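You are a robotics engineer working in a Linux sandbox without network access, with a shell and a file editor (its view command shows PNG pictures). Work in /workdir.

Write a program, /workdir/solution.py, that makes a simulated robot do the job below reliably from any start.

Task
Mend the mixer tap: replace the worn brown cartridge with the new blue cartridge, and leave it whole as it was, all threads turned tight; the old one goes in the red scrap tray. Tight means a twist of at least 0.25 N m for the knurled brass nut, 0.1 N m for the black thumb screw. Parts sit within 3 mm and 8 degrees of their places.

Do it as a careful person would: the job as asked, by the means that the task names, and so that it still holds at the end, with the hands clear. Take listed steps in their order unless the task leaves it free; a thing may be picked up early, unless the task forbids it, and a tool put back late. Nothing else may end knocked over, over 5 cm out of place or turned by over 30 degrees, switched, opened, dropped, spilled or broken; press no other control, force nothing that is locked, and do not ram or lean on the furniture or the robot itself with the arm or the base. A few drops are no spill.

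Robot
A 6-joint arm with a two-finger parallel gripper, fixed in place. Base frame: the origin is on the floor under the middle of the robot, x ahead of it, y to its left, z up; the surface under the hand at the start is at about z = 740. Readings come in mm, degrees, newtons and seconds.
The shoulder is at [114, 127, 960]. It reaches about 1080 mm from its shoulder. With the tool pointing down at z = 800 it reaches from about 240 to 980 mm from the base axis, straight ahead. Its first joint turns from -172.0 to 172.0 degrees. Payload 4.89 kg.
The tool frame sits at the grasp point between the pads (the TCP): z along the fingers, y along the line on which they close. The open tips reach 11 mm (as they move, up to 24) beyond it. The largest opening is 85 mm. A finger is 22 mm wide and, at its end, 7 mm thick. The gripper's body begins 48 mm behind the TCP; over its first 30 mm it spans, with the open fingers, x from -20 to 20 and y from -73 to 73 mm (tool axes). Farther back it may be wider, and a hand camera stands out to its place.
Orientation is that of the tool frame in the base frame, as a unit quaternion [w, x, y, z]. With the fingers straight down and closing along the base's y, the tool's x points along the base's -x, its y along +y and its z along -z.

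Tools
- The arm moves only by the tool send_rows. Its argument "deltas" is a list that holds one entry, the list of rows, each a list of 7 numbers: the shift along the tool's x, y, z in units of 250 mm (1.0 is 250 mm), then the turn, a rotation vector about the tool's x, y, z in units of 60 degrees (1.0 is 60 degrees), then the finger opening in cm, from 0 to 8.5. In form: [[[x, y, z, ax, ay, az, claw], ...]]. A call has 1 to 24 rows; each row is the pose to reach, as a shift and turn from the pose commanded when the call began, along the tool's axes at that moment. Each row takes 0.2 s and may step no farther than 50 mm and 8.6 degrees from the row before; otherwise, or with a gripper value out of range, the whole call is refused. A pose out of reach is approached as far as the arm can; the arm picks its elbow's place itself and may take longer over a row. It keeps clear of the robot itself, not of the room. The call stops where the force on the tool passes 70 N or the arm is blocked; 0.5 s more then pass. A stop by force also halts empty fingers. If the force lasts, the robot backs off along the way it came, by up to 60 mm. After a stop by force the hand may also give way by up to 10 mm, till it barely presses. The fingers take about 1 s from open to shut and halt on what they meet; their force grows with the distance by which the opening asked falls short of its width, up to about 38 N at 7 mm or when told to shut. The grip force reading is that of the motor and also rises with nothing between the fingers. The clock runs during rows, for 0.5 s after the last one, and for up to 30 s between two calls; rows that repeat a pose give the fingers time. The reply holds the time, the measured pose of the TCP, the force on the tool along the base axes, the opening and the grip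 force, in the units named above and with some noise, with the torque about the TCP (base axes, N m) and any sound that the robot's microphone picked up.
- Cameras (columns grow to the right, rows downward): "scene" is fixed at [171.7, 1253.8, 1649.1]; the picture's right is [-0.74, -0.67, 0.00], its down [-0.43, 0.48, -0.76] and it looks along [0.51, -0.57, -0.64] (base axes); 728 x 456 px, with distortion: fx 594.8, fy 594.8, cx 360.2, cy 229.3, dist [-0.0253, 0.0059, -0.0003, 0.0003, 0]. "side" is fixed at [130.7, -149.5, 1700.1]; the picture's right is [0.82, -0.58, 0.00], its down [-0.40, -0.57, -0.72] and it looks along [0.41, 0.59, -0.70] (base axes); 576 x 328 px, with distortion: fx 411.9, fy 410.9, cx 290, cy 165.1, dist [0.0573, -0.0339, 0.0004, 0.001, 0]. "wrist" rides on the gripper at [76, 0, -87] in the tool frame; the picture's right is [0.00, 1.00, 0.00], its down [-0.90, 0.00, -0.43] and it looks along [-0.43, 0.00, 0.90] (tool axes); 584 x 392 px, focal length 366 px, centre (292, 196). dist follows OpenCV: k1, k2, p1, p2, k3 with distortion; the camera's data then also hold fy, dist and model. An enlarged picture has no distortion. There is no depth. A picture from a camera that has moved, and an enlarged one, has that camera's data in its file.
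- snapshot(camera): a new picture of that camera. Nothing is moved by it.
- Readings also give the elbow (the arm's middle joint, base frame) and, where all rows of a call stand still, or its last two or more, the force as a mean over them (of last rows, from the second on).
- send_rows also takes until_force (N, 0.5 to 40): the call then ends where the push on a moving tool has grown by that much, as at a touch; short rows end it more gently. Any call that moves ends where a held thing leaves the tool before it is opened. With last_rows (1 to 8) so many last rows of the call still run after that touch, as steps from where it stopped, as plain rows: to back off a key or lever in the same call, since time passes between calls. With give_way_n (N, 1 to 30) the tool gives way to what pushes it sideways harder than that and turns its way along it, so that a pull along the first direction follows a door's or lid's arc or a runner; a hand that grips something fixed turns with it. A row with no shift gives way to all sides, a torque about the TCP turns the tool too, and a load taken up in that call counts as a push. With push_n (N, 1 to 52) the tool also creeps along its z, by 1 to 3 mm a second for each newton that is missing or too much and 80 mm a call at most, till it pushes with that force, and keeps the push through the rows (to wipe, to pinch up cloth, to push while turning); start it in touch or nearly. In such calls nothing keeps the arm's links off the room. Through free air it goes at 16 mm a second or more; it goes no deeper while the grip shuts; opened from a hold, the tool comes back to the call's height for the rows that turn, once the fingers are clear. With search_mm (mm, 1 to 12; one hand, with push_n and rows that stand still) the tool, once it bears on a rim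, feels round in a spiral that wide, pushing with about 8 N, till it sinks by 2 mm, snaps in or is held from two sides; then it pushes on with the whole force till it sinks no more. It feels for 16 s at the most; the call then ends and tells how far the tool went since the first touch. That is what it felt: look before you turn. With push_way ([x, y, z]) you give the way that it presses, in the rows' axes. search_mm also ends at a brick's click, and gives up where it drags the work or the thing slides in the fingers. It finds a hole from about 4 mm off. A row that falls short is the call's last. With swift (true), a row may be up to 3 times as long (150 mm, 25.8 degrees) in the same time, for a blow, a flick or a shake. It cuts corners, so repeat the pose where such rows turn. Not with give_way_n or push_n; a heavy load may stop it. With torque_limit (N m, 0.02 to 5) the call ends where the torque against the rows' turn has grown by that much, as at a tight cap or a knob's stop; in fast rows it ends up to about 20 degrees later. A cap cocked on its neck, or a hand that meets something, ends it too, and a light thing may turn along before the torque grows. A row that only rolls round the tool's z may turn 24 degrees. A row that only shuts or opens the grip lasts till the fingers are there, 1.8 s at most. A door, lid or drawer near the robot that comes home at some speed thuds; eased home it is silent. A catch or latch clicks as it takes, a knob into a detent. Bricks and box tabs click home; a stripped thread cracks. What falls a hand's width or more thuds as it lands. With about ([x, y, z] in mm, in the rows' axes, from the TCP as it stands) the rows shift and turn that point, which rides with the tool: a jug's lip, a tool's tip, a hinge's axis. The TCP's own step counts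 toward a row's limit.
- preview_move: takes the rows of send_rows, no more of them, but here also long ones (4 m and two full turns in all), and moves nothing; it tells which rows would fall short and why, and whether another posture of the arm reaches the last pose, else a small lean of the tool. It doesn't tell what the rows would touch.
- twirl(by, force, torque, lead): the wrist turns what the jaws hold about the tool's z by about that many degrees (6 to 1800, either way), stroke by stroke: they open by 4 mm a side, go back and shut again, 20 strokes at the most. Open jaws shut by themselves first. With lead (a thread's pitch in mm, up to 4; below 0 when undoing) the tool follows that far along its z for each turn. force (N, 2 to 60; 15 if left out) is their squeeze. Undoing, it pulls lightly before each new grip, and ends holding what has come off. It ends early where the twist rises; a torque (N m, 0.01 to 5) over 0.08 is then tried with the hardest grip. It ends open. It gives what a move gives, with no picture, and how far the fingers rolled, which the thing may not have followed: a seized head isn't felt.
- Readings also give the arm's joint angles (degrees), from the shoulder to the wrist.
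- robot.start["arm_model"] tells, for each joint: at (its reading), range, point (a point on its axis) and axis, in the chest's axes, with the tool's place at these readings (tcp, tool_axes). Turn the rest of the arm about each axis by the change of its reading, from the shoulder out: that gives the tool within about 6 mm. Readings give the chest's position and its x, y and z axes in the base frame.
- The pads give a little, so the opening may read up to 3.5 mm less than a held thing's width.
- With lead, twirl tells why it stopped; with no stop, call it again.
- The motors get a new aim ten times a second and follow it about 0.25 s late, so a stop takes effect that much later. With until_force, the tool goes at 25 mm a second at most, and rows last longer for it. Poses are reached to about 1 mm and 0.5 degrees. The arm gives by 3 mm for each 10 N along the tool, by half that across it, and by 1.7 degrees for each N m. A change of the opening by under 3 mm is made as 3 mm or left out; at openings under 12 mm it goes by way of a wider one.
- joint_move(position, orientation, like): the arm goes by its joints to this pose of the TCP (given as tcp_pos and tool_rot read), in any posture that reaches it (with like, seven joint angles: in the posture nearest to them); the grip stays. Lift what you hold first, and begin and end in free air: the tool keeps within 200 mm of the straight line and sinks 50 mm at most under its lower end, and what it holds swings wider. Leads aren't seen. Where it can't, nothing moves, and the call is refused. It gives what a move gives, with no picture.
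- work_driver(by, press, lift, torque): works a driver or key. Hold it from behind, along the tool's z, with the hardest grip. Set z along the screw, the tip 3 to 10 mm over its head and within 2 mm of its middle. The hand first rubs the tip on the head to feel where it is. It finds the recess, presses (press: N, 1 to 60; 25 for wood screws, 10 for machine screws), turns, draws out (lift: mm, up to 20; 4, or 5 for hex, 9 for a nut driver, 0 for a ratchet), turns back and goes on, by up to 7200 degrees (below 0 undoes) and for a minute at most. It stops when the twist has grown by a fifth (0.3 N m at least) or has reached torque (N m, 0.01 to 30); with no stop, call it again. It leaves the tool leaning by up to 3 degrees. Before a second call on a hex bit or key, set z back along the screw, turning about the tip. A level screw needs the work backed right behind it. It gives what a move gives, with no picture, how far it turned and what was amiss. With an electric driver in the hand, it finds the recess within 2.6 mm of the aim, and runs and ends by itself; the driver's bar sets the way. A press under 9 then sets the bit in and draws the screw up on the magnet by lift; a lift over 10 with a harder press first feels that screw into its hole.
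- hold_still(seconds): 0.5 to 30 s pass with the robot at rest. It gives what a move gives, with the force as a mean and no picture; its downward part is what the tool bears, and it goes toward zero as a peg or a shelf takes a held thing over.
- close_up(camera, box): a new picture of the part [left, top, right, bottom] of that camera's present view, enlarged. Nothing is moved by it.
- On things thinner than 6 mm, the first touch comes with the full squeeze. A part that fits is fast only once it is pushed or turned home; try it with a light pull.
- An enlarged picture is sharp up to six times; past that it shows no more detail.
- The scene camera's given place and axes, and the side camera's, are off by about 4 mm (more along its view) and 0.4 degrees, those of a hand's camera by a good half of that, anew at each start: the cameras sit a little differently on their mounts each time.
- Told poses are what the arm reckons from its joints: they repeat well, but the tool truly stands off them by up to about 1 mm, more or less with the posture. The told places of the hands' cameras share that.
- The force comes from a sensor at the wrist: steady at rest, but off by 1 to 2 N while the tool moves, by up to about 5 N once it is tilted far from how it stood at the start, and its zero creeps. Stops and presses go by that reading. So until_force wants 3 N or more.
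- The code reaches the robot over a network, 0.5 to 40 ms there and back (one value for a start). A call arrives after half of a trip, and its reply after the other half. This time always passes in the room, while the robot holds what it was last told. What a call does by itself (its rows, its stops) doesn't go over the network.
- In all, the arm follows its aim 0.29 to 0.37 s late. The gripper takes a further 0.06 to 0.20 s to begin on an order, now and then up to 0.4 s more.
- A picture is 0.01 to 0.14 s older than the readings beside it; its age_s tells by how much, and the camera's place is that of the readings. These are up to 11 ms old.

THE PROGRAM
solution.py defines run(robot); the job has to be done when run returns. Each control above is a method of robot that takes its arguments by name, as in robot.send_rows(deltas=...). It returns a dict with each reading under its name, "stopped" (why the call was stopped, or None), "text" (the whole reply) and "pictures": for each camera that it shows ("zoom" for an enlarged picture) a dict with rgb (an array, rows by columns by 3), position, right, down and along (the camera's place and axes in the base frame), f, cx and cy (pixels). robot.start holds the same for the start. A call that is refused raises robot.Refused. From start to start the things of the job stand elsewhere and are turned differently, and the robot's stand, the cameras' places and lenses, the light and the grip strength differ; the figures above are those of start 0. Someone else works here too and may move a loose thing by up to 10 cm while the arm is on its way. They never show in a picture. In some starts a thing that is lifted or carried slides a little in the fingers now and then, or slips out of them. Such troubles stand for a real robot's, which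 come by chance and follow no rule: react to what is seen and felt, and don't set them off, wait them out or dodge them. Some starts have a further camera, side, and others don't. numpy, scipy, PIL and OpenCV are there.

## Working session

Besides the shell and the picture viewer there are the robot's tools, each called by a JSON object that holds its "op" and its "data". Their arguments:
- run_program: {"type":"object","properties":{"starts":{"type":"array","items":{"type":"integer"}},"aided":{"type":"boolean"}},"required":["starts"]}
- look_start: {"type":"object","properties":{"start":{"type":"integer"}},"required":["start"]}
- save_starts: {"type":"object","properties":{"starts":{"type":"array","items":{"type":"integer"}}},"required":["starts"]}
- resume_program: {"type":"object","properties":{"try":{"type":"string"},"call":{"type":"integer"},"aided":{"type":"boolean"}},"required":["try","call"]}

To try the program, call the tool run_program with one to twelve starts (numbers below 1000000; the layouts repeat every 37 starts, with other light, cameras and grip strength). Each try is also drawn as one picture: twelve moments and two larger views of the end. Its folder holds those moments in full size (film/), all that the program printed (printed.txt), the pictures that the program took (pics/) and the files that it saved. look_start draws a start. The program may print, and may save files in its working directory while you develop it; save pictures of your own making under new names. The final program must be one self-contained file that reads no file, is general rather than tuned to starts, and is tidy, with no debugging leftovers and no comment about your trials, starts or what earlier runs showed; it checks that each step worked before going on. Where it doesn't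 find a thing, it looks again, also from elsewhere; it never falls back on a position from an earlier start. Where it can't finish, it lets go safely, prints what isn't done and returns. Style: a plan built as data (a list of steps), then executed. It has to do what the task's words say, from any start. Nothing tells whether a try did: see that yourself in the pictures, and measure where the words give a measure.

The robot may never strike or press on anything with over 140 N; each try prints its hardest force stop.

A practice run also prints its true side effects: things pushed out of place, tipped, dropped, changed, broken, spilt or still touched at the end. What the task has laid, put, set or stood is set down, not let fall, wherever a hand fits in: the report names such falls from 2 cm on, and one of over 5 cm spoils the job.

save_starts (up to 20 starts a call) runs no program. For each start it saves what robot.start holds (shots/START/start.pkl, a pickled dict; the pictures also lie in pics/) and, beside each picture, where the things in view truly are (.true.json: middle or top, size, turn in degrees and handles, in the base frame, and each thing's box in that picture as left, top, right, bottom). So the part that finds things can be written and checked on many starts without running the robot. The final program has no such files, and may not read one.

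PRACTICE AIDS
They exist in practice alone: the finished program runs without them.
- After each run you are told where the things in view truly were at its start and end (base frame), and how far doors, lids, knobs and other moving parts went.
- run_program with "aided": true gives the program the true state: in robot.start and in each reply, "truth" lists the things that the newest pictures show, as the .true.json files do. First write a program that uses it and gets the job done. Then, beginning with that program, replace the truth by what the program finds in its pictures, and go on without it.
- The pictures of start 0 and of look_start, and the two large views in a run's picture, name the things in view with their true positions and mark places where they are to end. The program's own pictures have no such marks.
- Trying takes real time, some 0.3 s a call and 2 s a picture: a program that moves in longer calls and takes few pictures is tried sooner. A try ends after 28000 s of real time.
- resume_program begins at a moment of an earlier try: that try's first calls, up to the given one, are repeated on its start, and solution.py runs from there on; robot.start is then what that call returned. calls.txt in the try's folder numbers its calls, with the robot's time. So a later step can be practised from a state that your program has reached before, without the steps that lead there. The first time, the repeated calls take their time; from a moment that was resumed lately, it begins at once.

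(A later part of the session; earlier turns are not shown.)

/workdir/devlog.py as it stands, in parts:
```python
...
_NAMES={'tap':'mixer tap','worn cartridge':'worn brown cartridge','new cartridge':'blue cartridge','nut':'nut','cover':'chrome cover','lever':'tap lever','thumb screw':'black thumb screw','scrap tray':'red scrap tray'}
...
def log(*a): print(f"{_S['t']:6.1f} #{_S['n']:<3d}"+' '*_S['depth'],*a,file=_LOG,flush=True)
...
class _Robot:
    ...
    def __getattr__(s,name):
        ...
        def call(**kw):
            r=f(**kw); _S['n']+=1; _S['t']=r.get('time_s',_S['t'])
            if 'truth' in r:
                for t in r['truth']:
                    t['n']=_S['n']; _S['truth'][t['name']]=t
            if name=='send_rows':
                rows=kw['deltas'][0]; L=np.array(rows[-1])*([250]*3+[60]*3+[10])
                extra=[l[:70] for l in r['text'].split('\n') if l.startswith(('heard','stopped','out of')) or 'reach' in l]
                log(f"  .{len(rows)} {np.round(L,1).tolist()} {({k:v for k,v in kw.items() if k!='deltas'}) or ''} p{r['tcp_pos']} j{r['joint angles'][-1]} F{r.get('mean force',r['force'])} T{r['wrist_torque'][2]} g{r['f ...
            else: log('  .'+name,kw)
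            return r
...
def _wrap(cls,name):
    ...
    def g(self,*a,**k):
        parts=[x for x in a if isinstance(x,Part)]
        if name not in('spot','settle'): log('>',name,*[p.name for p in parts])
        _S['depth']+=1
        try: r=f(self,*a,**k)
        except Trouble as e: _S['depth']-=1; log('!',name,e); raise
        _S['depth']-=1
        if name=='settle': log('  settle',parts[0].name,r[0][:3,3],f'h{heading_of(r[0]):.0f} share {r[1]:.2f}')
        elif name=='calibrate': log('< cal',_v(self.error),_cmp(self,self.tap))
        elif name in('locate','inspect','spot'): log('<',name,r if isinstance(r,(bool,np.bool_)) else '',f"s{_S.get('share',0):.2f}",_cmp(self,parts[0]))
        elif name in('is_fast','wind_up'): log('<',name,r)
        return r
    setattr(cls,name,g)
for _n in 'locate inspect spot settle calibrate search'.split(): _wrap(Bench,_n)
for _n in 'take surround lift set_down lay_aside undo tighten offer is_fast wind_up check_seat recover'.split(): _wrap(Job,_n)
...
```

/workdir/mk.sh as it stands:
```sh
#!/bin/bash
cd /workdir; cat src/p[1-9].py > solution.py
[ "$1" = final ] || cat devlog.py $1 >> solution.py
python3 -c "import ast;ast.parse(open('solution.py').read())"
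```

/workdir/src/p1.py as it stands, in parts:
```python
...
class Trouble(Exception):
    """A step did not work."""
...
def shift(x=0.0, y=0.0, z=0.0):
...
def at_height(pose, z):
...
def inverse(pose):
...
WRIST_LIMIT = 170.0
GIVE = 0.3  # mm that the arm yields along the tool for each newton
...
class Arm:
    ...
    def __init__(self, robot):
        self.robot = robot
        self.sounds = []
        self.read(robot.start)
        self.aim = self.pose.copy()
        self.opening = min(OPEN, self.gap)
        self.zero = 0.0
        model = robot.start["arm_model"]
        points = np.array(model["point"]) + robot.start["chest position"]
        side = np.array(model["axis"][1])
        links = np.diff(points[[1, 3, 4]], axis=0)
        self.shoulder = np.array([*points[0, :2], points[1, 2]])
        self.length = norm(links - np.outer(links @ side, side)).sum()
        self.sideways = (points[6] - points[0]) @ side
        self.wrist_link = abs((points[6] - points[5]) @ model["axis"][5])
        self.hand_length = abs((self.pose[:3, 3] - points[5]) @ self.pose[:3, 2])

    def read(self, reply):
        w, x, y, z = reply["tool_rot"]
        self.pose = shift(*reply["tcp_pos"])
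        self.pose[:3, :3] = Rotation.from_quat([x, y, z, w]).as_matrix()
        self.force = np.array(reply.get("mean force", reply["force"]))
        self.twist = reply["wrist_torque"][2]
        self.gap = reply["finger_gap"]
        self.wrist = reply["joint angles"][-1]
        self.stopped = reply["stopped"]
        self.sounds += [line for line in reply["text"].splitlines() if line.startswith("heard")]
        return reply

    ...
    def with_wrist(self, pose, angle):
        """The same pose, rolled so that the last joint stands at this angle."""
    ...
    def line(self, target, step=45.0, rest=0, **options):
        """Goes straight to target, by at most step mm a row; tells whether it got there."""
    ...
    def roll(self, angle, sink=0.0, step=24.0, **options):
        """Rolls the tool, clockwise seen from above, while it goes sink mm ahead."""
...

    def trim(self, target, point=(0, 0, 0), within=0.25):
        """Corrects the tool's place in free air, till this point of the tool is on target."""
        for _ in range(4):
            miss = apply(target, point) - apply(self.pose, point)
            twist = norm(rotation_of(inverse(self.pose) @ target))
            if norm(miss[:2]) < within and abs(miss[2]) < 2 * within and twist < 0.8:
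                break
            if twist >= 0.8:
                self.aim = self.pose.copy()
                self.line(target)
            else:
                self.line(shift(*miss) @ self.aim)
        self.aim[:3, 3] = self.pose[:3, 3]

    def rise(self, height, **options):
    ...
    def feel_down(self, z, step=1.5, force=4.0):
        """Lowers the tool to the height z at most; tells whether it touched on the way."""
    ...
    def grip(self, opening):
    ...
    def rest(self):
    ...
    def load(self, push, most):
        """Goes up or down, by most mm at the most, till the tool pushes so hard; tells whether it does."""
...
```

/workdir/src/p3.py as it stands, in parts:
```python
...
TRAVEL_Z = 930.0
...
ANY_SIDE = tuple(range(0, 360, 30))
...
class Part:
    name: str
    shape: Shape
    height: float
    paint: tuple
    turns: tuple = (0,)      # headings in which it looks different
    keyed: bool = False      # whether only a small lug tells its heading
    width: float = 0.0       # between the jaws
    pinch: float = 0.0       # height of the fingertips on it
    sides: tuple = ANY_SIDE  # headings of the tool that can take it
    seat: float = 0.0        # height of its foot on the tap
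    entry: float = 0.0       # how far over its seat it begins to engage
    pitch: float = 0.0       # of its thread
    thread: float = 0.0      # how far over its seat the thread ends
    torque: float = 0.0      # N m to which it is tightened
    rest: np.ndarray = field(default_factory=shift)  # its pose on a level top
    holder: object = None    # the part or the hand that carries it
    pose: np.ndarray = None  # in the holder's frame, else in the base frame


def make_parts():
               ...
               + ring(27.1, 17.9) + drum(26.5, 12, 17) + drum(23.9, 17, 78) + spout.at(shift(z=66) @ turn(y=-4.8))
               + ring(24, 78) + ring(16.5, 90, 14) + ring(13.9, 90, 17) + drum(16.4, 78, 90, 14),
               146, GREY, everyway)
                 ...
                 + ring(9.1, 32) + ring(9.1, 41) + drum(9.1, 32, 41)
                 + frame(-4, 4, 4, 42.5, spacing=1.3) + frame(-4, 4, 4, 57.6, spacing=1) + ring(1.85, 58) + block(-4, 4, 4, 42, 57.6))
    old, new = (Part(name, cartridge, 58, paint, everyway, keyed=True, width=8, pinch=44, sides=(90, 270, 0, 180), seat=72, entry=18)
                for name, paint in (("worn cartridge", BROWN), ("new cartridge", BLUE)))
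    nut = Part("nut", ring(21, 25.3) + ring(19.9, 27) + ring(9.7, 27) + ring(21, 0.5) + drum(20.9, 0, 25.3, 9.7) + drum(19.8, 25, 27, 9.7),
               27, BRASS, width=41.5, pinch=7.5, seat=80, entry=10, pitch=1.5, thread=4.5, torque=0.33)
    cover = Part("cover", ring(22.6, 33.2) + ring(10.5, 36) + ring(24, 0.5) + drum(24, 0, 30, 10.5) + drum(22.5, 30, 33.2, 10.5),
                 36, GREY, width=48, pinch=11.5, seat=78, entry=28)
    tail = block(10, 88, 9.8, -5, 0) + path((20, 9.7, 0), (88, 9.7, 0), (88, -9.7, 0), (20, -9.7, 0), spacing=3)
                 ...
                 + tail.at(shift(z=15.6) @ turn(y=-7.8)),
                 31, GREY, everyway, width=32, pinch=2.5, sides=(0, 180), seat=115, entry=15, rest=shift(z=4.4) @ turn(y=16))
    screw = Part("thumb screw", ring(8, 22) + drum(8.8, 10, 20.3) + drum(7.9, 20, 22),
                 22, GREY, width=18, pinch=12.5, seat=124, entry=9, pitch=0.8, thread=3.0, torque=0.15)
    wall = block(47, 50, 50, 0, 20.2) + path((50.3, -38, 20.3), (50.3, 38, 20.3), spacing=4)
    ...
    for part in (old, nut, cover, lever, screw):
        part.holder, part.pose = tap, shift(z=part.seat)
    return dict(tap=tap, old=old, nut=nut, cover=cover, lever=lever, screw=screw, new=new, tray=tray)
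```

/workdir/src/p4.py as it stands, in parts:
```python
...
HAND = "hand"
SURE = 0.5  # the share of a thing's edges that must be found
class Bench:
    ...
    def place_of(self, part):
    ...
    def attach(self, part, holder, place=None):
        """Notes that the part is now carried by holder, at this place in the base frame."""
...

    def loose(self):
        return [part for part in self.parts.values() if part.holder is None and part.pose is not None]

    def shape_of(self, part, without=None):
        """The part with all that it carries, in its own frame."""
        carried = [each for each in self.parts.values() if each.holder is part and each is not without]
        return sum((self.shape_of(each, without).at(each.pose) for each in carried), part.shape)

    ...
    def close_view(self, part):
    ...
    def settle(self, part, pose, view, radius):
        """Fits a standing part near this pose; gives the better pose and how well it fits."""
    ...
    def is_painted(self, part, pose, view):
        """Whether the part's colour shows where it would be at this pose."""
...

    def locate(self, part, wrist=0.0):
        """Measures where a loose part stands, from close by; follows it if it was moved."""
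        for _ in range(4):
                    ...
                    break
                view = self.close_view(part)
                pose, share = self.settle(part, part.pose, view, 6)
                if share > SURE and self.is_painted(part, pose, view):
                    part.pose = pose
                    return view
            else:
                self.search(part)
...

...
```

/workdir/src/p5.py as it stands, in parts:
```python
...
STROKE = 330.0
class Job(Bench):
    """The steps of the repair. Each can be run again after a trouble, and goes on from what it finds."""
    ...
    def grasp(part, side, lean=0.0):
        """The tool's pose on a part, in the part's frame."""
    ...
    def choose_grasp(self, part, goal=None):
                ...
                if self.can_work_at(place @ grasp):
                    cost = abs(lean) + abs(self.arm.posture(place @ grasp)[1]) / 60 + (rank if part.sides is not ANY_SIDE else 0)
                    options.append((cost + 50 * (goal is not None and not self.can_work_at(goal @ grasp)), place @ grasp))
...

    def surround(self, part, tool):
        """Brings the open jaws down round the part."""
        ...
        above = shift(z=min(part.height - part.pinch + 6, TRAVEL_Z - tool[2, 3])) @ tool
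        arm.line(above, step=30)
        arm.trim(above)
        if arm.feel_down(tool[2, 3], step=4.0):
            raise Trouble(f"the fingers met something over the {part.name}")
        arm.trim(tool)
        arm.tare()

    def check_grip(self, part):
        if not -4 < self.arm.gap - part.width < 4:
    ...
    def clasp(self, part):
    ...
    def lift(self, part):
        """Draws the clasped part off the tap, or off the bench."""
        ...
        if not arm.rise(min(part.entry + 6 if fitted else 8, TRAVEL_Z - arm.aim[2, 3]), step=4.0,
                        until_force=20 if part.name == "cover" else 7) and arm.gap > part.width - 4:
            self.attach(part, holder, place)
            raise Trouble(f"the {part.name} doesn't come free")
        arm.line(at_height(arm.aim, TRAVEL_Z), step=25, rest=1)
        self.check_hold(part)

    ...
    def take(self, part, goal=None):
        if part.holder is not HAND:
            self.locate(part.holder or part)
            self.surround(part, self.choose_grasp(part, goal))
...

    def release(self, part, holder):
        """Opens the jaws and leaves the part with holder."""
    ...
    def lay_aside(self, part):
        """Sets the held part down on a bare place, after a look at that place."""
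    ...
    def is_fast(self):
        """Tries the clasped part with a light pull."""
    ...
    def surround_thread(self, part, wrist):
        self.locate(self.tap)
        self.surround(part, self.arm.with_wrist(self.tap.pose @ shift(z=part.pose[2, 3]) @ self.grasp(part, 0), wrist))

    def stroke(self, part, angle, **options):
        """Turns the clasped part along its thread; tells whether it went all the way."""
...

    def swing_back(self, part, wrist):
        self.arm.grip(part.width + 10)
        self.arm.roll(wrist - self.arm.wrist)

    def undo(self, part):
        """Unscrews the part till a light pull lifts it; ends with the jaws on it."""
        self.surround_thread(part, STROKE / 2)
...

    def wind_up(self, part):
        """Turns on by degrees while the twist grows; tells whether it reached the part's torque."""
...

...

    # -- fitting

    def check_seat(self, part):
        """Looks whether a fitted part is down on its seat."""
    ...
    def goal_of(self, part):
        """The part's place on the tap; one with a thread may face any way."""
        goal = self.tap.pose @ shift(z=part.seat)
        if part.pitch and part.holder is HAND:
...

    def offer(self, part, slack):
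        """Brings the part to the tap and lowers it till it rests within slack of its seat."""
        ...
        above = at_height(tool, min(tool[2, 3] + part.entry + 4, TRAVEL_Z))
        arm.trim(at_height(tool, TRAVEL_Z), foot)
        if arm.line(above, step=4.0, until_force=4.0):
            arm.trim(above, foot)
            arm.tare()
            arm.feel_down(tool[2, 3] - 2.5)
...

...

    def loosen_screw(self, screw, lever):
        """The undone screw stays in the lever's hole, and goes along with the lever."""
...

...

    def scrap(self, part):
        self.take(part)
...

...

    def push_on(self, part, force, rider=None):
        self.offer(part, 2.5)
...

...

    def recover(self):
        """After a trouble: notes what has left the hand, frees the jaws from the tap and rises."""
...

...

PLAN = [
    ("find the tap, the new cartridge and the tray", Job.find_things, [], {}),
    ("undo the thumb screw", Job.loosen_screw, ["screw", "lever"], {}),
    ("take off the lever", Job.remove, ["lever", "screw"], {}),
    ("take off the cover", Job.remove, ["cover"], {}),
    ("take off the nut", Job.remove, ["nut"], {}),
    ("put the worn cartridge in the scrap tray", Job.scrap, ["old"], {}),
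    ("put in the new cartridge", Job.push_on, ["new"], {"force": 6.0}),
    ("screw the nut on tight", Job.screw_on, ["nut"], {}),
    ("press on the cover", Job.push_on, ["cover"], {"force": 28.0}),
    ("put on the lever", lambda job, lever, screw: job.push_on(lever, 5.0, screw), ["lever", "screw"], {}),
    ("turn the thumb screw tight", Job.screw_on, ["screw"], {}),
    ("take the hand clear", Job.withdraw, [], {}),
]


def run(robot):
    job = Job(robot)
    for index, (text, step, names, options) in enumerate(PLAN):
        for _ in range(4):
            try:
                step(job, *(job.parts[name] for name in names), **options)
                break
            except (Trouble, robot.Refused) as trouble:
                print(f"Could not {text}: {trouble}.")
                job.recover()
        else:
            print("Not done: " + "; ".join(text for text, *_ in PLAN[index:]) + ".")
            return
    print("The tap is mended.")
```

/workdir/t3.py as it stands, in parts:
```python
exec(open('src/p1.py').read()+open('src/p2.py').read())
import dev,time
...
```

```bash
cd /workdir && awk '/#(8[5-9]|9[0-6]|38[4-9]|39[0-7]|40[0-9]|41[0-9]|42[0-5]) /' runs/017_start1/log.txt | grep -v "settle\|spot" | cut -c1-175
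```

```text
 132.6 #85      .close_up {'camera': 'wrist', 'box': [155, 79, 422, 258]}
 132.6 #85   < locate  s0.77 tap at [768.75 442.98 748.45] h-122.3 lean0.0 | err[ 0.89  1.87 -0.55] 0.7 tilt0
 132.6 #85   > surround cover
 135.4 #86      .2 [-0.8, 0.7, 0.0, -0.0, -0.0, -5.0, 62.0]  p[769.0, 443.1, 929.9] j-5.0 F[0.0, -0.1, 0.6] T-0.02 g61.6
 136.4 #87      .2 [0.0, 0.0, 40.0, -0.0, -0.0, -0.0, 62.0]  p[769.2, 443.1, 890.3] j-5.0 F[0.5, -0.3, 0.9] T-0.01 g61.6
 137.3 #88      .1 [0.5, 0.1, 0.3, 0.0, -0.0, -0.0, 62.0]  p[767.6, 443.2, 889.7] j-5.0 F[0.1, -0.1, 1.0] T-0.01 g61.6
 138.2 #89      .1 [-0.9, -0.7, -0.3, 0.0, -0.0, -0.0, 62.0]  p[769.0, 442.9, 889.7] j-5.0 F[0.2, -0.1, 0.6] T0.0 g61.6
 139.1 #90      .1 [0.2, 0.2, -0.3, 0.0, -0.0, -0.0, 62.0]  p[769.0, 443.0, 889.8] j-5.0 F[0.3, 0.0, 0.5] T-0.01 g61.6
 141.4 #91      .8 [0.0, -0.0, 30.3, 0.0, 0.0, -0.0, 62.0] {'until_force': 4.0} p[769.2, 442.9, 859.6] j-5.0 F[0.2, -0.2, 0.4] T-0.01 g61.6
 142.3 #92      .1 [0.4, 0.3, 0.1, 0.0, 0.0, -0.0, 62.0]  p[769.1, 442.8, 859.6] j-5.0 F[0.2, -0.2, 0.3] T-0.01 g61.6
 143.2 #93      .1 [0.2, 0.3, 0.1, 0.0, 0.0, -0.0, 62.0]  p[769.1, 442.8, 859.6] j-5.0 F[0.2, -0.4, 0.5] T-0.01 g61.6
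 144.0 #94      .1 [0.2, 0.3, 0.1, 0.0, 0.0, -0.0, 62.0]  p[767.5, 443.0, 859.5] j-5.0 F[0.4, 0.2, 0.6] T0.0 g61.6
 144.9 #95      .1 [-1.1, -0.6, 0.0, 0.0, 0.0, -0.0, 62.0]  p[769.2, 442.8, 859.6] j-5.0 F[0.3, 0.0, 0.4] T0.0 g61.6
 146.0 #96      .2 [0.0, 0.0, 0.0, 0.0, 0.0, 0.0, 62.0]  p[769.2, 442.8, 859.6] j-5.0 F[0.24, 0.16, 0.33] T-0.01 g61.6
 514.0 #384      .close_up {'camera': 'wrist', 'box': [201, 79, 378, 198]}
 514.0 #384   < locate  s0.84 cover at [688.4  552.33 748.42] h-118.1 lean0.0 | err[-0.6   1.33 -0.58] 8.9 tilt0
 514.0 #384   > surround cover
 515.4 #385      .2 [-0.1, 0.5, 0.0, -0.0, -0.0, 0.2, 62.0]  p[687.3, 550.6, 929.9] j-0.9 F[0.5, -0.4, 0.9] T0.0 g61.9
 516.9 #386      .4 [0.0, 0.0, 118.1, -0.0, -0.0, 0.0, 62.0]  p[686.5, 550.9, 811.6] j-0.9 F[0.7, 0.2, 1.1] T0.0 g61.9
 517.8 #387      .1 [-2.4, 0.2, -0.3, 0.1, -0.1, 1.0, 62.0]  p[688.7, 551.9, 812.0] j0.1 F[0.3, 0.1, 0.6] T0.0 g61.9
 518.6 #388      .1 [0.0, 0.5, 0.1, -0.0, -0.0, -0.0, 62.0]  p[688.0, 552.5, 811.8] j0.2 F[0.2, 0.2, 0.6] T0.0 g61.9
 519.5 #389      .1 [-0.3, -0.4, -0.1, 0.0, 0.0, -0.0, 62.0]  p[689.2, 552.3, 811.5] j0.1 F[-0.1, 0.2, 0.2] T0.0 g61.9
 520.4 #390      .1 [0.7, 0.5, -0.4, -0.0, 0.0, -0.0, 62.0]  p[687.8, 552.7, 812.7] j0.2 F[0.0, 0.6, 0.4] T-0.01 g61.9
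 522.7 #391      .8 [0.0, 0.0, 31.3, 0.0, 0.0, -0.0, 62.0] {'until_force': 4.0} p[688.0, 552.5, 781.1] j0.2 F[0.0, 0.2, 1.0] T0.0 g61.9
 523.6 #392      .1 [-0.3, -0.4, -0.3, 0.0, 0.0, -0.0, 62.0]  p[688.0, 552.5, 781.2] j0.2 F[0.1, 0.0, 1.0] T0.01 g61.9
 524.5 #393      .1 [-0.3, -0.4, -0.2, 0.0, 0.0, -0.0, 62.0]  p[688.6, 552.0, 782.1] j0.1 F[-0.3, 0.2, 0.7] T0.01 g61.9
 525.3 #394      .1 [-0.0, 0.4, 0.7, 0.0, 0.0, -0.0, 62.0]  p[689.1, 552.4, 781.2] j0.1 F[0.5, 0.5, 0.2] T0.01 g61.9
 526.2 #395      .1 [0.6, 0.3, -0.2, 0.0, 0.0, -0.0, 62.0]  p[687.9, 552.4, 780.9] j0.2 F[0.6, 0.3, 0.3] T0.0 g61.9
 527.3 #396      .2 [0.0, 0.0, 0.0, 0.0, 0.0, 0.0, 62.0]  p[687.9, 552.3, 780.9] j0.2 F[0.62, 0.22, 0.21] T0.0 g61.9
 529.5 #397     .1 [0.0, 0.0, 0.0, 0.0, 0.0, 0.0, 0.0]  p[688.0, 552.3, 781.1] j0.2 F[0.79, 0.39, 0.39] T0.0 g47.9
 529.5 #397   > lift cover
 532.6 #400       .close_up {'camera': 'wrist', 'box': [124, 158, 448, 376]}
 532.6 #400    < inspect True s0.90 cover at [688.21 553.04 897.85] h-118.1 lean0.5 rel[ -0.51  -0.26 -33.05   0.11  -0.5   29.94] | err[ 0.34  1.15 -1.15] 8.9 tilt0
 532.6 #400  > locate tap
 534.5 #401     .5 [-55.9, -139.2, 0.0, 0.0, 0.0, 5.0, 0.0]  p[808.5, 463.1, 930.4] j-3.8 F[0.2, 0.0, 0.4] T0.01 g47.9
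 534.5 #402     .snapshot {'camera': 'wrist'}
 534.5 #403     .close_up {'camera': 'wrist', 'box': [172, 2, 410, 162]}
 534.5 #403  < locate  s0.80 tap at [769.38 443.62 748.88] h-123.2 lean0.0 | err[ 1.12  1.77 -0.12] -0.2 tilt0
 537.1 #404    .3 [45.1, -0.5, 0.0, -0.2, -0.5, 0.0, 0.0]  p[768.4, 443.0, 930.7] j-4.3 F[-0.1, 0.1, 0.2] T0.01 g47.9
 537.1 #404  > inspect cover
 537.1 #405     .close_up {'camera': 'wrist', 'box': [127, 159, 450, 375]}
 537.1 #405  < inspect True s0.95 cover at [768.62 443.84 897.83] h-123.1 lean0.1 rel[ -0.34  -0.51 -32.87   0.03  -0.52  29.94] | err[ 0.65  1.83 -1.17] 8.9 tilt0
 538.1 #406    .1 [-0.6, -0.5, 0.7, -0.0, -0.0, -0.0, 0.0]  p[769.8, 442.9, 930.2] j-4.3 F[0.2, 0.1, 0.5] T0.02 g47.9
 539.0 #407    .1 [0.6, 0.2, 0.2, 0.0, -0.0, -0.0, 0.0]  p[769.1, 442.3, 930.3] j-4.3 F[0.4, 0.1, 0.4] T0.01 g47.9
 539.9 #408    .1 [-0.3, 0.4, 0.3, 0.0, -0.0, -0.0, 0.0]  p[769.2, 443.4, 929.2] j-4.3 F[0.7, 0.0, 0.3] T0.0 g47.9
 540.8 #409    .1 [0.2, -0.5, -0.8, 0.0, -0.0, -0.0, 0.0]  p[768.5, 442.7, 930.3] j-4.3 F[0.3, -0.2, -0.1] T0.01 g47.9
 543.5 #410    .10 [-0.3, -0.3, 38.6, 0.1, -0.0, 0.0, 0.0] {'until_force': 4.0} p[769.4, 442.7, 892.0] j-4.3 F[1.3, 0.1, 0.5] T0.02 g47.9
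 544.6 #411    .2 [0.0, 0.0, 0.0, 0.0, 0.0, 0.0, 0.0]  p[769.4, 442.7, 892.0] j-4.3 F[1.16, 0.13, 0.89] T0.02 g47.9
 550.0 #412    .24 [0.3, -0.1, 34.8, -0.0, 0.0, -0.0, 0.0] {'until_force': 4.0} p[769.3, 442.9, 860.5] j-4.3 F[0.1, 0.4, 1.4] T0.0 g47.9 stopped in row 24: the force on the to
 550.0 #412  > inspect cover
 550.0 #413     .close_up {'camera': 'wrist', 'box': [127, 158, 451, 375]}
 550.0 #413  < inspect True s0.90 cover at [769.6  443.64 827.34] h-123.1 lean0.4 rel[ -0.43  -0.36 -33.16  -0.06  -0.64  29.94] | err[ 0.71  1.63 -0.66] 8.9 tilt0
 551.2 #414   .2 [0.0, 0.0, 0.0, 0.0, 0.0, 0.0, 0.0]  p[769.3, 442.9, 860.6] j-4.3 F[0.07, 0.35, 0.87] T0.0 g47.9
 553.1 #415   .6 [0.1, -0.0, 9.2, -0.0, 0.0, -0.0, 0.0]  p[769.4, 443.0, 860.1] j-4.3 F[-2.75, -0.75, 16.13] T0.0 g47.9
 554.4 #416   .3 [0.0, -0.0, 2.2, 0.0, 0.0, -0.0, 0.0]  p[769.0, 442.9, 859.2] j-4.3 F[-4.67, -1.61, 18.67] T0.0 g47.9 heard: snap
 556.1 #417   .5 [-0.1, 0.0, -5.9, 0.0, 0.0, -0.0, 0.0]  p[769.0, 442.9, 859.2] j-4.3 F[-1.85, 0.35, 8.76] T0.0 g47.9
 557.6 #418   .4 [-0.0, 0.0, -2.6, 0.0, 0.0, -0.0, 0.0]  p[769.1, 442.9, 859.2] j-4.3 F[-0.16, 0.08, 4.46] T-0.01 g47.9
 558.9 #419   .3 [-0.0, 0.0, -1.2, -0.0, 0.0, -0.0, 0.0]  p[769.1, 442.9, 859.2] j-4.3 F[0.16, 0.27, 2.96] T-0.01 g47.9
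 560.1 #420   .3 [-0.0, 0.0, -0.7, -0.0, 0.0, -0.0, 0.0]  p[769.1, 442.9, 859.2] j-4.2 F[0.32, 0.4, 0.82] T-0.02 g47.9
 560.1 #420 > is_fast
 561.2 #421    .2 [0.0, 0.0, 0.0, 0.0, 0.0, 0.0, 0.0]  p[769.1, 442.9, 859.2] j-4.2 F[0.11, 0.27, 0.49] T-0.01 g47.9
 562.5 #422    .3 [-0.0, 0.0, -1.5, -0.0, 0.0, -0.0, 0.0]  p[769.1, 442.9, 859.2] j-4.2 F[0.32, 0.35, -3.42] T-0.03 g47.9
 563.4 #423    .1 [0.0, -0.0, 1.5, -0.0, 0.0, -0.0, 0.0]  p[769.1, 442.9, 859.2] j-4.1 F[-0.8, 0.1, -0.4] T-0.06 g47.9
 563.4 #423 < is_fast True
 564.5 #424   .1 [0.0, 0.0, 0.0, 0.0, 0.0, 0.0, 60.0]  p[769.1, 442.9, 859.3] j-4.2 F[0.08, 0.15, 0.24] T0.0 g60.0
 566.0 #425   .4 [-0.3, 0.1, -30.5, -0.0, 0.0, -0.0, 60.0]  p[769.1, 443.0, 889.9] j-4.1 F[1.1, 0.6, 0.1] T0.0 g60.0
 566.0 #425 > check_seat cover
 566.0 #425  > locate tap
```

```bash
cd /workdir && cp -r src src_v1 && python3 - <<'EOF'
import re
p=open('src/p3.py').read()
p=p.replace('''    seat: float = 0.0        # height of its foot on the tap
''','''    base: object = None      # the part on which it sits
    seat: float = 0.0        # height of its foot on that part
''')
p=p.replace('''    torque: float = 0.0      # N m to which it is tightened
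''','''    torque: float = 0.0      # N m to which it is tightened
    snap: float = 0.0        # N that snap it on or off
''')
p=p.replace("seat=72, entry=18)","base=tap, seat=72, entry=18)")
p=p.replace("pinch=7.5, seat=80, entry=10, pitch=1.5, thread=4.5, torque=0.33)","pinch=7.5, base=tap, seat=80, entry=10, pitch=1.5, thread=4.5, torque=0.36)")
p=p.replace("pinch=11.5, seat=78, entry=28)","pinch=11.5, sides=tuple(np.arange(22.5, 360, 45)), base=tap, seat=78, entry=28, snap=22)")
p=p.replace("sides=(0, 180), seat=115,","sides=(0, 180), base=tap, seat=115,")
p=p.replace("pinch=12.5, seat=124, entry=9, pitch=0.8, thread=3.0, torque=0.15)","pinch=12.5, base=lever, seat=9, entry=9, pitch=0.8, thread=3.0, torque=0.19)")
p=p.replace("part.holder, part.pose = tap, shift(z=part.seat)","part.holder, part.pose = part.base, shift(z=part.seat)")
open('src/p3.py','w').write(p)

p=open('src/p1.py').read()
p=p.replace("        self.sounds = []\n","").replace('''        self.sounds += [line for line in reply["text"].splitlines() if line.startswith("heard")]\n''','')
p=p.replace("within=0.25):","within=0.5):")
open('src/p1.py','w').write(p)

p=open('src/p4.py').read()
p=p.replace('''    def loose(self):
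''','''    def root(self, part):
        """The loose or held thing that carries the part, or else the part itself."""
        return self.root(part.holder) if isinstance(part.holder, Part) else part

    def riders(self, part):
        return [each for each in self.parts.values() if each.holder is part]

    def loose(self):
''')
p=p.replace("carried = [each for each in self.parts.values() if each.holder is part and each is not without]","carried = [each for each in self.riders(part) if each is not without]")
p=p.replace('''                view = self.close_view(part)
                pose, share = self.settle(part, part.pose, view, 6)
                if share > SURE and self.is_painted(part, pose, view):
                    part.pose = pose
                    return view
''','''                if self.measure(part):
                    return
''')
p=p.replace('''    def locate(self, part, wrist=0.0):
''','''    def measure(self, part):
        """Measures a loose part from where the hand is; tells whether it stands about where it was."""
        view = self.close_view(part)
        pose, share = self.settle(part, part.pose, view, 6)
        if share > SURE and self.is_painted(part, pose, view):
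            part.pose = pose
        return part.pose is pose

    def locate(self, part, wrist=0.0):
''')
open('src/p4.py','w').write(p)

p=open('src/p5.py').read()
p=p.replace("(rank if part.sides is not ANY_SIDE else 0)","rank * (len(part.turns) > 1)")
p=p.replace('''        arm.line(above, step=30)
        arm.trim(above)
''','''        arm.line(above, step=30)
        if part.holder is None:
            before = part.pose
            if not self.measure(part):
                raise Trouble(f"the {part.name} is no longer where it was")
            above, tool = (part.pose @ inverse(before) @ pose for pose in (above, tool))
        arm.trim(above, within=1.0)
''')
p=p.replace('''                        until_force=20 if part.name == "cover" else 7) and arm.gap > part.width - 4:
            self.attach(part, holder, place)
            raise Trouble(f"the {part.name} doesn't come free")
''','''                        until_force=max(7, part.snap)) and arm.gap > part.width - 4:
            self.attach(part, holder, place)
            raise Trouble(f"the {part.name} doesn't come free")
        for rider in self.riders(part):
            rider.pose = shift(z=rider.seat)
''')
p=p.replace("self.locate(part.holder or part)","self.locate(self.root(part))")
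p=p.replace("self.surround(part, self.arm.with_wrist(self.tap.pose @ shift(z=part.pose[2, 3]) @ self.grasp(part, 0), wrist))",
 "self.surround(part, self.arm.with_wrist(self.place_of(part) @ self.grasp(part, 0), wrist))")
p=p.replace('''    def swing_back(self, part, wrist):
        self.arm.grip(part.width + 10)
        self.arm.roll(wrist - self.arm.wrist)
''','''    def swing_back(self, part, wrist):
        """Opens the jaws and rolls back to this angle of the last joint, level with the part."""
        arm = self.arm
        arm.grip(part.width + 10)
        arm.roll(wrist - arm.wrist, arm.aim[2, 3] - (self.place_of(part) @ self.grasp(part, 0))[2, 3])
''')
a=p.index("    def wind_up(self, part):"); b=p.index("    # -- fitting")
p=p[:a]+'''    def wind_up(self, part, zero):
        """Turns on by degrees while the twist grows; tells whether it reached the part's torque."""
        twists = [0.0]
        while self.arm.wrist < WRIST_LIMIT - 3:
            self.stroke(part, 3.0)
            twists.append(self.arm.twist - zero)
            if np.mean(twists[-2:]) >= part.torque:
                return True
            if len(twists) > 4 and max(twists[-3:]) < 0.05:
                break
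        return False

    def drive(self, part):
        """One stroke down the thread: brisk at first, slow near the seat; tells whether the part is tight."""
        arm, zero = self.arm, self.arm.twist
        self.clasp(part)
        arm.rise(-4.0 * GIVE)
        brisk = min(STROKE / 2 - arm.wrist, 360 * (part.pose[2, 3] - part.seat) / part.pitch - 200)
        free = brisk < 24 or self.stroke(part, brisk, torque_limit=0.12)
        while arm.wrist < STROKE / 2 - 5:
            if not free and self.wind_up(part, zero):
                return True
            free = self.stroke(part, float(np.clip(STROKE / 2 - arm.wrist, 0, 120)), step=5.0, torque_limit=0.07)
        return False

    def tighten(self, part):
        arm = self.arm
        self.surround_thread(part, -STROKE / 2)
        for _ in range(9):
            arm.rest()
            if self.drive(part):
                break
            self.swing_back(part, -STROKE / 2)
        else:
            raise Trouble(f"the {part.name} doesn't get tight")
        part.pose = shift(z=part.seat)
        arm.rest()
        arm.grip(part.width + 12)
        arm.line(at_height(arm.aim, TRAVEL_Z), step=15, rest=1)
        self.check_seat(part)

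'''+p[b:]
p=p.replace("goal = self.tap.pose @ shift(z=part.seat)","goal = self.place_of(part.base) @ shift(z=part.seat)")
p=p.replace('''        arm.trim(at_height(tool, TRAVEL_Z), foot)
''','''        arm.trim(at_height(tool, TRAVEL_Z), foot, within=1.0)
''').replace("            arm.trim(above, foot)\n","            arm.trim(above, foot, within=0.3)\n")
a=p.index("    def loosen_screw("); b=p.index("    def scrap(")
p=p[:a]+'''    def loosen(self, part):
        """Unscrews the part and leaves it standing in its hole."""
        self.undo(part)
        self.arm.feel_down(self.arm.aim[2, 3] - 3, force=3.0)
        self.release(part, part.base)
        part.pose = shift(z=part.seat + part.thread)

    def remove(self, part):
        if part.holder is part.base and part.pitch:
            self.undo(part)
            self.lift(part)
        elif part.holder is part.base:
            self.take(part)
        if part.holder is HAND:
            self.lay_aside(part)

'''+p[b:]
a=p.index("    def push_on("); b=p.index("    def recover(")
p=p[:a]+'''    def push_on(self, part):
        force = part.snap + 6.0
        self.offer(part, 2.5)
        self.arm.rest()
        self.arm.load(force, 3 + GIVE * force)
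        self.arm.load(0.0, 3 + GIVE * force)
        if part.snap and not self.is_fast():
            raise Trouble(f"the {part.name} hasn't snapped on")
        self.release(part, part.base)
        part.pose = shift(z=part.seat)
        for rider in self.riders(part):
            rider.pose = shift(z=rider.seat + rider.thread)
        self.check_seat(part)

    def screw_on(self, part):
        if part.holder is not part.base:
            self.offer(part, part.thread + 1.5)
            self.release(part, part.base)
            part.pose = shift(z=part.seat + part.thread)
        self.tighten(part)

'''+p[b:]
a=p.index("PLAN = [")
p=p[:a]+'''PLAN = [
    ("find the tap, the new cartridge and the tray", Job.find_things, []),
    ("undo the thumb screw", Job.loosen, ["screw"]),
    ("take off the lever, with the screw in it", Job.remove, ["lever"]),
    ("take off the cover", Job.remove, ["cover"]),
    ("take off the nut", Job.remove, ["nut"]),
    ("put the worn cartridge in the scrap tray", Job.scrap, ["old"]),
    ("put in the new cartridge", Job.push_on, ["new"]),
    ("screw the nut on tight", Job.screw_on, ["nut"]),
    ("press on the cover", Job.push_on, ["cover"]),
    ("put on the lever", Job.push_on, ["lever"]),
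    ("turn the thumb screw tight", Job.screw_on, ["screw"]),
    ("take the hand clear", Job.withdraw, []),
]


def run(robot):
    job = Job(robot)
    for index, (text, step, names) in enumerate(PLAN):
        for _ in range(4):
            try:
                step(job, *(job.parts[name] for name in names))
                break
            except (Trouble, robot.Refused) as trouble:
                print(f"Could not {text}: {trouble}.")
                job.recover()
        else:
            print("Not done: " + "; ".join(text for text, *_ in PLAN[index:]) + ".")
            return
    print("The tap is mended.")
'''
open('src/p5.py','w').write(p)

p=open('devlog.py').read()
p=p.replace("for _n in 'locate inspect spot settle calibrate search'.split()","for _n in 'locate inspect spot settle calibrate search measure'.split()")
p=p.replace("elif name in('locate','inspect','spot')","elif name in('locate','inspect','spot','measure')")
p=p.replace("except Trouble as e: _S['depth']-=1; log('!',name,e); raise","except Trouble as e: _S['depth']-=1; log('!',name,e,[(t['name'],t['centre'],t['yaw'],t.get('tilt'),t['n']) for p in parts for k,t in _S['truth'].items() if _NAMES[p.name] in k]); raise")
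p=p.replace("""                    t['n']=_S['n']; _S['truth'][t['name']]=t""","""                    t['n']=_S['n']; o=_S['truth'].get(t['name']); _S['truth'][t['name']]=t
                    if o and (np.abs(np.subtract(o['centre'],t['centre'])).max()>3 or abs((o.get('tilt') or 0)-(t.get('tilt') or 0))>5): log('  TRUTH',t['name'],o['centre'],f"#{o['n']} ->",t['centre'],t['yaw'],t.get('tilt'))""")
open('devlog.py','w').write(p)
EOF
./mk.sh && python3 -c "
import pickle,json
print(open('shots/1/pics/000_scene.true.json').read()[:1500])"; ls shots/1 shots/1/pics
```

```text
{"time_s": 0.0, "things": [{"name": "mixer tap", "centre": [752.0, 416.0, 794.0], "size": [130.0, 167.0, 90.0], "yaw": -33.0, "tilt": 0, "foot_top_z": [749.0, 839.0], "box": [356, 237, 449, 306]}, {"name": "blue cartridge", "centre": [753.0, 253.0, 778.0], "size": [25.0, 28.0, 58.0], "yaw": 113.0, "tilt": 0, "foot_top_z": [749.0, 807.0], "box": [447, 210, 462, 234]}, {"name": "tap lever", "centre": [749.0, 411.0, 879.0], "size": [32.0, 105.0, 29.0], "yaw": -33.0, "tilt": 0, "foot_top_z": [864.0, 893.0], "box": [382, 214, 440, 242]}, {"name": "chrome cover", "centre": [769.0, 442.0, 845.0], "size": [48.0, 48.0, 36.0], "yaw": -33.0, "tilt": 0, "foot_top_z": [827.0, 863.0], "box": [378, 231, 405, 260]}, {"name": "black thumb screw", "centre": [769.0, 442.0, 884.0], "size": [18.0, 18.0, 22.0], "yaw": -33.0, "tilt": 0, "foot_top_z": [873.0, 895.0], "box": [387, 221, 397, 233]}, {"name": "scrap", "top": [734.0, 169.0, 753.0], "size": [94.0, 94.0], "yaw": -80.0}]}
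shots/1:
pics
start.pkl

shots/1/pics:
000_scene.json
000_scene.png
000_scene.true.json
000_side.json
000_side.png
000_side.true.json
000_wrist.json
000_wrist.png
000_wrist.true.json
```

```bash
cd /workdir && python3 - <<'EOF'
p=open('src/p5.py').read()
p=p.replace('''            if not free and self.wind_up(part, zero):
                return True
            free = self.stroke(part, float(np.clip(STROKE / 2 - arm.wrist, 0, 120)), step=5.0, torque_limit=0.07)
''','''            if not free and self.wind_up(part, zero):
                return True
            free = not free or self.stroke(part, min(120.0, STROKE / 2 - arm.wrist), step=5.0, torque_limit=0.07)
''')
open('src/p5.py','w').write(p)
EOF
./mk.sh
```

```text
(no output)
```

{"op": "run_program", "data": {"starts": [10,32,28,30,4,8,9,11], "aided": true}}

```text
start 10: the program ran to its end; ended at 0 s after 2 calls; force stops 0; side effects: none; picture: runs/018_start10/film.png
truly, at the start (base frame, mm): mixer tap middle [712.0, 563.0, 794.0], turned -52.0 degrees; blue cartridge middle [765.0, 376.0, 778.0], turned 80.0 degrees; tap lever middle [707.0, 559.0, 879.0], turned -52.0 degrees; chrome cover middle [736.0, 581.0, 845.0], turned -52.0 degrees; black thumb screw middle [736.0, 581.0, 884.0], turned -52.0 degrees; scrap top [708.0, 277.0, 753.0], turned 94.0 degrees
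truly, at the end (base frame, mm): mixer tap middle [712.0, 563.0, 794.0], turned -52.0 degrees; blue cartridge middle [765.0, 376.0, 778.0], turned 80.0 degrees; tap lever middle [707.0, 559.0, 879.0], turned -52.0 degrees; chrome cover middle [736.0, 581.0, 845.0], turned -52.0 degrees; black thumb screw middle [736.0, 581.0, 884.0], turned -52.0 degrees; scrap top [708.0, 277.0, 753.0], turned 94.0 degrees
 find_things
    self.board = find_board([View(self.robot.snapshot(camera=name)["pictures"][name]) for name in fixed])
                                  ~~~~~~~~~~~~~~~~~~~^^^^^^^^^^^^^
  File "solution.py", line 1236, in call
    if o and (np.abs(np.subtract(o['centre'],t['centre'])).max()>3 or abs((o.get('tilt') or 0)-(t.get('tilt') or 0))>5): log('  TRUTH',t['name'],o['centre'],f"#{o['n']} ->",t['centre'],t['yaw'],t.get('tilt'))
                                 ~^^^^^^^^^^
KeyError: 'centre'

start 32: the program ran to its end; ended at 0 s after 2 calls; force stops 0; side effects: none; picture: runs/018_start32/film.png
truly, at the start (base frame, mm): mixer tap middle [826.0, 392.0, 794.0], turned -85.0 degrees; blue cartridge middle [965.0, 332.0, 778.0], turned 135.0 degrees; tap lever middle [820.0, 391.0, 879.0], turned -85.0 degrees; chrome cover middle [856.0, 394.0, 845.0], turned -85.0 degrees; black thumb screw middle [856.0, 394.0, 884.0], turned -85.0 degrees; scrap top [829.0, 100.0, 753.0], turned -89.0 degrees
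truly, at the end (base frame, mm): mixer tap middle [826.0, 392.0, 794.0], turned -85.0 degrees; blue cartridge middle [965.0, 332.0, 778.0], turned 135.0 degrees; tap lever middle [820.0, 391.0, 879.0], turned -85.0 degrees; chrome cover middle [856.0, 394.0, 845.0], turned -85.0 degrees; black thumb screw middle [856.0, 394.0, 884.0], turned -85.0 degrees; scrap top [829.0, 100.0, 753.0], turned -89.0 degrees
 find_things
    self.board = find_board([View(self.robot.snapshot(camera=name)["pictures"][name]) for name in fixed])
                                  ~~~~~~~~~~~~~~~~~~~^^^^^^^^^^^^^
  File "solution.py", line 1236, in call
    if o and (np.abs(np.subtract(o['centre'],t['centre'])).max()>3 or abs((o.get('tilt') or 0)-(t.get('tilt') or 0))>5): log('  TRUTH',t['name'],o['centre'],f"#{o['n']} ->",t['centre'],t['yaw'],t.get('tilt'))
                                 ~^^^^^^^^^^
KeyError: 'centre'

start 28: the program ran to its end; ended at 0 s after 2 calls; force stops 0; side effects: none; picture: runs/018_start28/film.png
truly, at the start (base frame, mm): mixer tap middle [684.0, 288.0, 794.0], turned -85.0 degrees; blue cartridge middle [749.0, 416.0, 778.0], turned 69.0 degrees; tap lever middle [678.0, 288.0, 879.0], turned -85.0 degrees; chrome cover middle [714.0, 291.0, 845.0], turned -85.0 degrees; black thumb screw middle [714.0, 291.0, 884.0], turned -85.0 degrees; scrap top [690.0, 78.0, 753.0], turned -87.0 degrees; red scrap tray middle [690.0, 78.0, 760.0], turned -87.0 degrees
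truly, at the end (base frame, mm): mixer tap middle [684.0, 288.0, 794.0], turned -85.0 degrees; blue cartridge middle [749.0, 416.0, 778.0], turned 69.0 degrees; tap lever middle [678.0, 288.0, 879.0], turned -85.0 degrees; chrome cover middle [714.0, 291.0, 845.0], turned -85.0 degrees; black thumb screw middle [714.0, 291.0, 884.0], turned -85.0 degrees; scrap top [690.0, 78.0, 753.0], turned -87.0 degrees; red scrap tray middle [690.0, 78.0, 760.0], turned -87.0 degrees
 find_things
    self.board = find_board([View(self.robot.snapshot(camera=name)["pictures"][name]) for name in fixed])
                                  ~~~~~~~~~~~~~~~~~~~^^^^^^^^^^^^^
  File "solution.py", line 1236, in call
    if o and (np.abs(np.subtract(o['centre'],t['centre'])).max()>3 or abs((o.get('tilt') or 0)-(t.get('tilt') or 0))>5): log('  TRUTH',t['name'],o['centre'],f"#{o['n']} ->",t['centre'],t['yaw'],t.get('tilt'))
                                 ~^^^^^^^^^^
KeyError: 'centre'

start 30: the program ran to its end; ended at 0 s after 2 calls; force stops 0; side effects: none; picture: runs/018_start30/film.png
truly, at the start (base frame, mm): mixer tap middle [714.0, 381.0, 794.0], turned -87.0 degrees; blue cartridge middle [854.0, 370.0, 778.0], turned 115.0 degrees; tap lever middle [708.0, 381.0, 879.0], turned -87.0 degrees; chrome cover middle [744.0, 383.0, 845.0], turned -87.0 degrees; black thumb screw middle [744.0, 383.0, 884.0], turned -87.0 degrees; scrap top [751.0, 84.0, 753.0], turned -87.0 degrees
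truly, at the end (base frame, mm): mixer tap middle [714.0, 381.0, 794.0], turned -87.0 degrees; blue cartridge middle [854.0, 370.0, 778.0], turned 115.0 degrees; tap lever middle [708.0, 381.0, 879.0], turned -87.0 degrees; chrome cover middle [744.0, 383.0, 845.0], turned -87.0 degrees; black thumb screw middle [744.0, 383.0, 884.0], turned -87.0 degrees; scrap top [751.0, 84.0, 753.0], turned -87.0 degrees
 find_things
    self.board = find_board([View(self.robot.snapshot(camera=name)["pictures"][name]) for name in fixed])
                                  ~~~~~~~~~~~~~~~~~~~^^^^^^^^^^^^^
  File "solution.py", line 1236, in call
    if o and (np.abs(np.subtract(o['centre'],t['centre'])).max()>3 or abs((o.get('tilt') or 0)-(t.get('tilt') or 0))>5): log('  TRUTH',t['name'],o['centre'],f"#{o['n']} ->",t['centre'],t['yaw'],t.get('tilt'))
                                 ~^^^^^^^^^^
KeyError: 'centre'

start 4: the program ran to its end; ended at 0 s after 2 calls; force stops 0; side effects: none; picture: runs/018_start4/film.png
truly, at the start (base frame, mm): mixer tap middle [754.0, 477.0, 794.0], turned -42.0 degrees; blue cartridge middle [721.0, 342.0, 778.0], turned 177.0 degrees; tap lever middle [750.0, 473.0, 879.0], turned -42.0 degrees; chrome cover middle [774.0, 500.0, 845.0], turned -42.0 degrees; black thumb screw middle [774.0, 500.0, 884.0], turned -42.0 degrees; scrap top [704.0, 215.0, 753.0], turned 110.0 degrees; red scrap tray middle [704.0, 215.0, 760.0], turned 110.0 degrees
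truly, at the end (base frame, mm): mixer tap middle [754.0, 477.0, 794.0], turned -42.0 degrees; blue cartridge middle [721.0, 342.0, 778.0], turned 177.0 degrees; tap lever middle [750.0, 473.0, 879.0], turned -42.0 degrees; chrome cover middle [774.0, 500.0, 845.0], turned -42.0 degrees; black thumb screw middle [774.0, 500.0, 884.0], turned -42.0 degrees; scrap top [704.0, 215.0, 753.0], turned 110.0 degrees; red scrap tray middle [704.0, 215.0, 760.0], turned 110.0 degrees
 find_things
    self.board = find_board([View(self.robot.snapshot(camera=name)["pictures"][name]) for name in fixed])
                                  ~~~~~~~~~~~~~~~~~~~^^^^^^^^^^^^^
  File "solution.py", line 1236, in call
    if o and (np.abs(np.subtract(o['centre'],t['centre'])).max()>3 or abs((o.get('tilt') or 0)-(t.get('tilt') or 0))>5): log('  TRUTH',t['name'],o['centre'],f"#{o['n']} ->",t['centre'],t['yaw'],t.get('tilt'))
                                 ~^^^^^^^^^^
KeyError: 'centre'

start 8: the program ran to its end; ended at 0 s after 2 calls; force stops 0; side effects: none; picture: runs/018_start8/film.png
truly, at the start (base frame, mm): mixer tap middle [744.0, 366.0, 794.0], turned -87.0 degrees; blue cartridge middle [695.0, 265.0, 778.0], turned -85.0 degrees; tap lever middle [738.0, 366.0, 879.0], turned -87.0 degrees; chrome cover middle [774.0, 367.0, 845.0], turned -87.0 degrees; black thumb screw middle [774.0, 367.0, 884.0], turned -87.0 degrees; scrap top [734.0, 178.0, 753.0], turned -156.0 degrees
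truly, at the end (base frame, mm): mixer tap middle [744.0, 366.0, 794.0], turned -87.0 degrees; blue cartridge middle [695.0, 265.0, 778.0], turned -85.0 degrees; tap lever middle [738.0, 366.0, 879.0], turned -87.0 degrees; chrome cover middle [774.0, 367.0, 845.0], turned -87.0 degrees; black thumb screw middle [774.0, 367.0, 884.0], turned -87.0 degrees; scrap top [734.0, 178.0, 753.0], turned -156.0 degrees
 find_things
    self.board = find_board([View(self.robot.snapshot(camera=name)["pictures"][name]) for name in fixed])
                                  ~~~~~~~~~~~~~~~~~~~^^^^^^^^^^^^^
  File "solution.py", line 1236, in call
    if o and (np.abs(np.subtract(o['centre'],t['centre'])).max()>3 or abs((o.get('tilt') or 0)-(t.get('tilt') or 0))>5): log('  TRUTH',t['name'],o['centre'],f"#{o['n']} ->",t['centre'],t['yaw'],t.get('tilt'))
                                 ~^^^^^^^^^^
KeyError: 'centre'

start 9: the program ran to its end; ended at 0 s after 2 calls; force stops 0; side effects: none; picture: runs/018_start9/film.png
truly, at the start (base frame, mm): mixer tap middle [753.0, 438.0, 794.0], turned -50.0 degrees; blue cartridge middle [802.0, 236.0, 778.0], turned 115.0 degrees; tap lever middle [748.0, 434.0, 879.0], turned -50.0 degrees; chrome cover middle [776.0, 457.0, 845.0], turned -50.0 degrees; black thumb screw middle [776.0, 457.0, 884.0], turned -50.0 degrees; scrap top [748.0, 126.0, 753.0], turned -88.0 degrees
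truly, at the end (base frame, mm): mixer tap middle [753.0, 438.0, 794.0], turned -50.0 degrees; blue cartridge middle [802.0, 236.0, 778.0], turned 115.0 degrees; tap lever middle [748.0, 434.0, 879.0], turned -50.0 degrees; chrome cover middle [776.0, 457.0, 845.0], turned -50.0 degrees; black thumb screw middle [776.0, 457.0, 884.0], turned -50.0 degrees; scrap top [748.0, 126.0, 753.0], turned -88.0 degrees
 find_things
    self.board = find_board([View(self.robot.snapshot(camera=name)["pictures"][name]) for name in fixed])
                                  ~~~~~~~~~~~~~~~~~~~^^^^^^^^^^^^^
  File "solution.py", line 1236, in call
    if o and (np.abs(np.subtract(o['centre'],t['centre'])).max()>3 or abs((o.get('tilt') or 0)-(t.get('tilt') or 0))>5): log('  TRUTH',t['name'],o['centre'],f"#{o['n']} ->",t['centre'],t['yaw'],t.get('tilt'))
                                 ~^^^^^^^^^^
KeyError: 'centre'

start 11: the program ran to its end; ended at 0 s after 2 calls; force stops 0; side effects: none; picture: runs/018_start11/film.png
truly, at the start (base frame, mm): mixer tap middle [701.0, 510.0, 794.0], turned -68.0 degrees; blue cartridge middle [769.0, 380.0, 778.0], turned 172.0 degrees; tap lever middle [695.0, 508.0, 879.0], turned -68.0 degrees; chrome cover middle [729.0, 522.0, 845.0], turned -68.0 degrees; black thumb screw middle [729.0, 522.0, 884.0], turned -68.0 degrees; scrap top [667.0, 222.0, 753.0], turned -91.0 degrees
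truly, at the end (base frame, mm): mixer tap middle [701.0, 510.0, 794.0], turned -68.0 degrees; blue cartridge middle [769.0, 380.0, 778.0], turned 172.0 degrees; tap lever middle [695.0, 508.0, 879.0], turned -68.0 degrees; chrome cover middle [729.0, 522.0, 845.0], turned -68.0 degrees; black thumb screw middle [729.0, 522.0, 884.0], turned -68.0 degrees; scrap top [667.0, 222.0, 753.0], turned -91.0 degrees
 find_things
    self.board = find_board([View(self.robot.snapshot(camera=name)["pictures"][name]) for name in fixed])
                                  ~~~~~~~~~~~~~~~~~~~^^^^^^^^^^^^^
  File "solution.py", line 1236, in call
    if o and (np.abs(np.subtract(o['centre'],t['centre'])).max()>3 or abs((o.get('tilt') or 0)-(t.get('tilt') or 0))>5): log('  TRUTH',t['name'],o['centre'],f"#{o['n']} ->",t['centre'],t['yaw'],t.get('tilt'))
                                 ~^^^^^^^^^^
KeyError: 'centre'
```

```bash
cd /workdir && python3 - <<'EOF'
p=open('devlog.py').read()
p=p.replace("                for t in r['truth']:\n","                for t in r['truth']:\n                    if 'centre' not in t: continue\n")
open('devlog.py','w').write(p)
EOF
./mk.sh; python3 -m pyflakes solution.py 2>/dev/null | head; cat t10.py | head -40
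```

```text
exec(open('off.py').read())
import pickle
cams,poses=pickle.load(open('cal.pkl','rb'))
class Rb:
    Refused=KeyError
for r in sorted(glob.glob('runs/01[56]_*')):
    T=json.load(open(r+'/truth.json')); s=int(r.split('start')[1]); rb=Rb(); rb.start=dev.start(s); j=Job(rb)
    j.board=find_board([View(q) for n,q in rb.start['pictures'].items() if n!='wrist'])
    W=[view(p) for p in sorted(glob.glob(r+'/pics/*wrist.png'))]; Z=[view(p) for p in sorted(glob.glob(r+'/pics/*zoom.png'))]
    t=T['chrome cover']; j.tap.pose=standing(np.array(t['centre'][:2])+[5,-4],749,t['yaw']-89)
    w=iter(W[2:]); z=iter(Z); j.travel=lambda p:None; j.wide_view=lambda:next(w); j.close_view=lambda p:next(z)
    t0=time.time(); j.calibrate(); t0=time.time()-t0
    p=j.parts['new']; c=T['blue cartridge']; v=Z[3]; v.camera=v.told@j.error
    q,sh=j.settle(p,standing(c['centre'],749,33),v,6)
    print(s,vec(j.error),vec(inverse(cams[r])@j.error),j.tap.pose[:2,3]-t['centre'][:2],f'{t0:.1f}s',apply(q,(1.5,0,29))-c['centre'],round(wrap(heading_of(q)-c['yaw']+90),1),round(sh,2))
```

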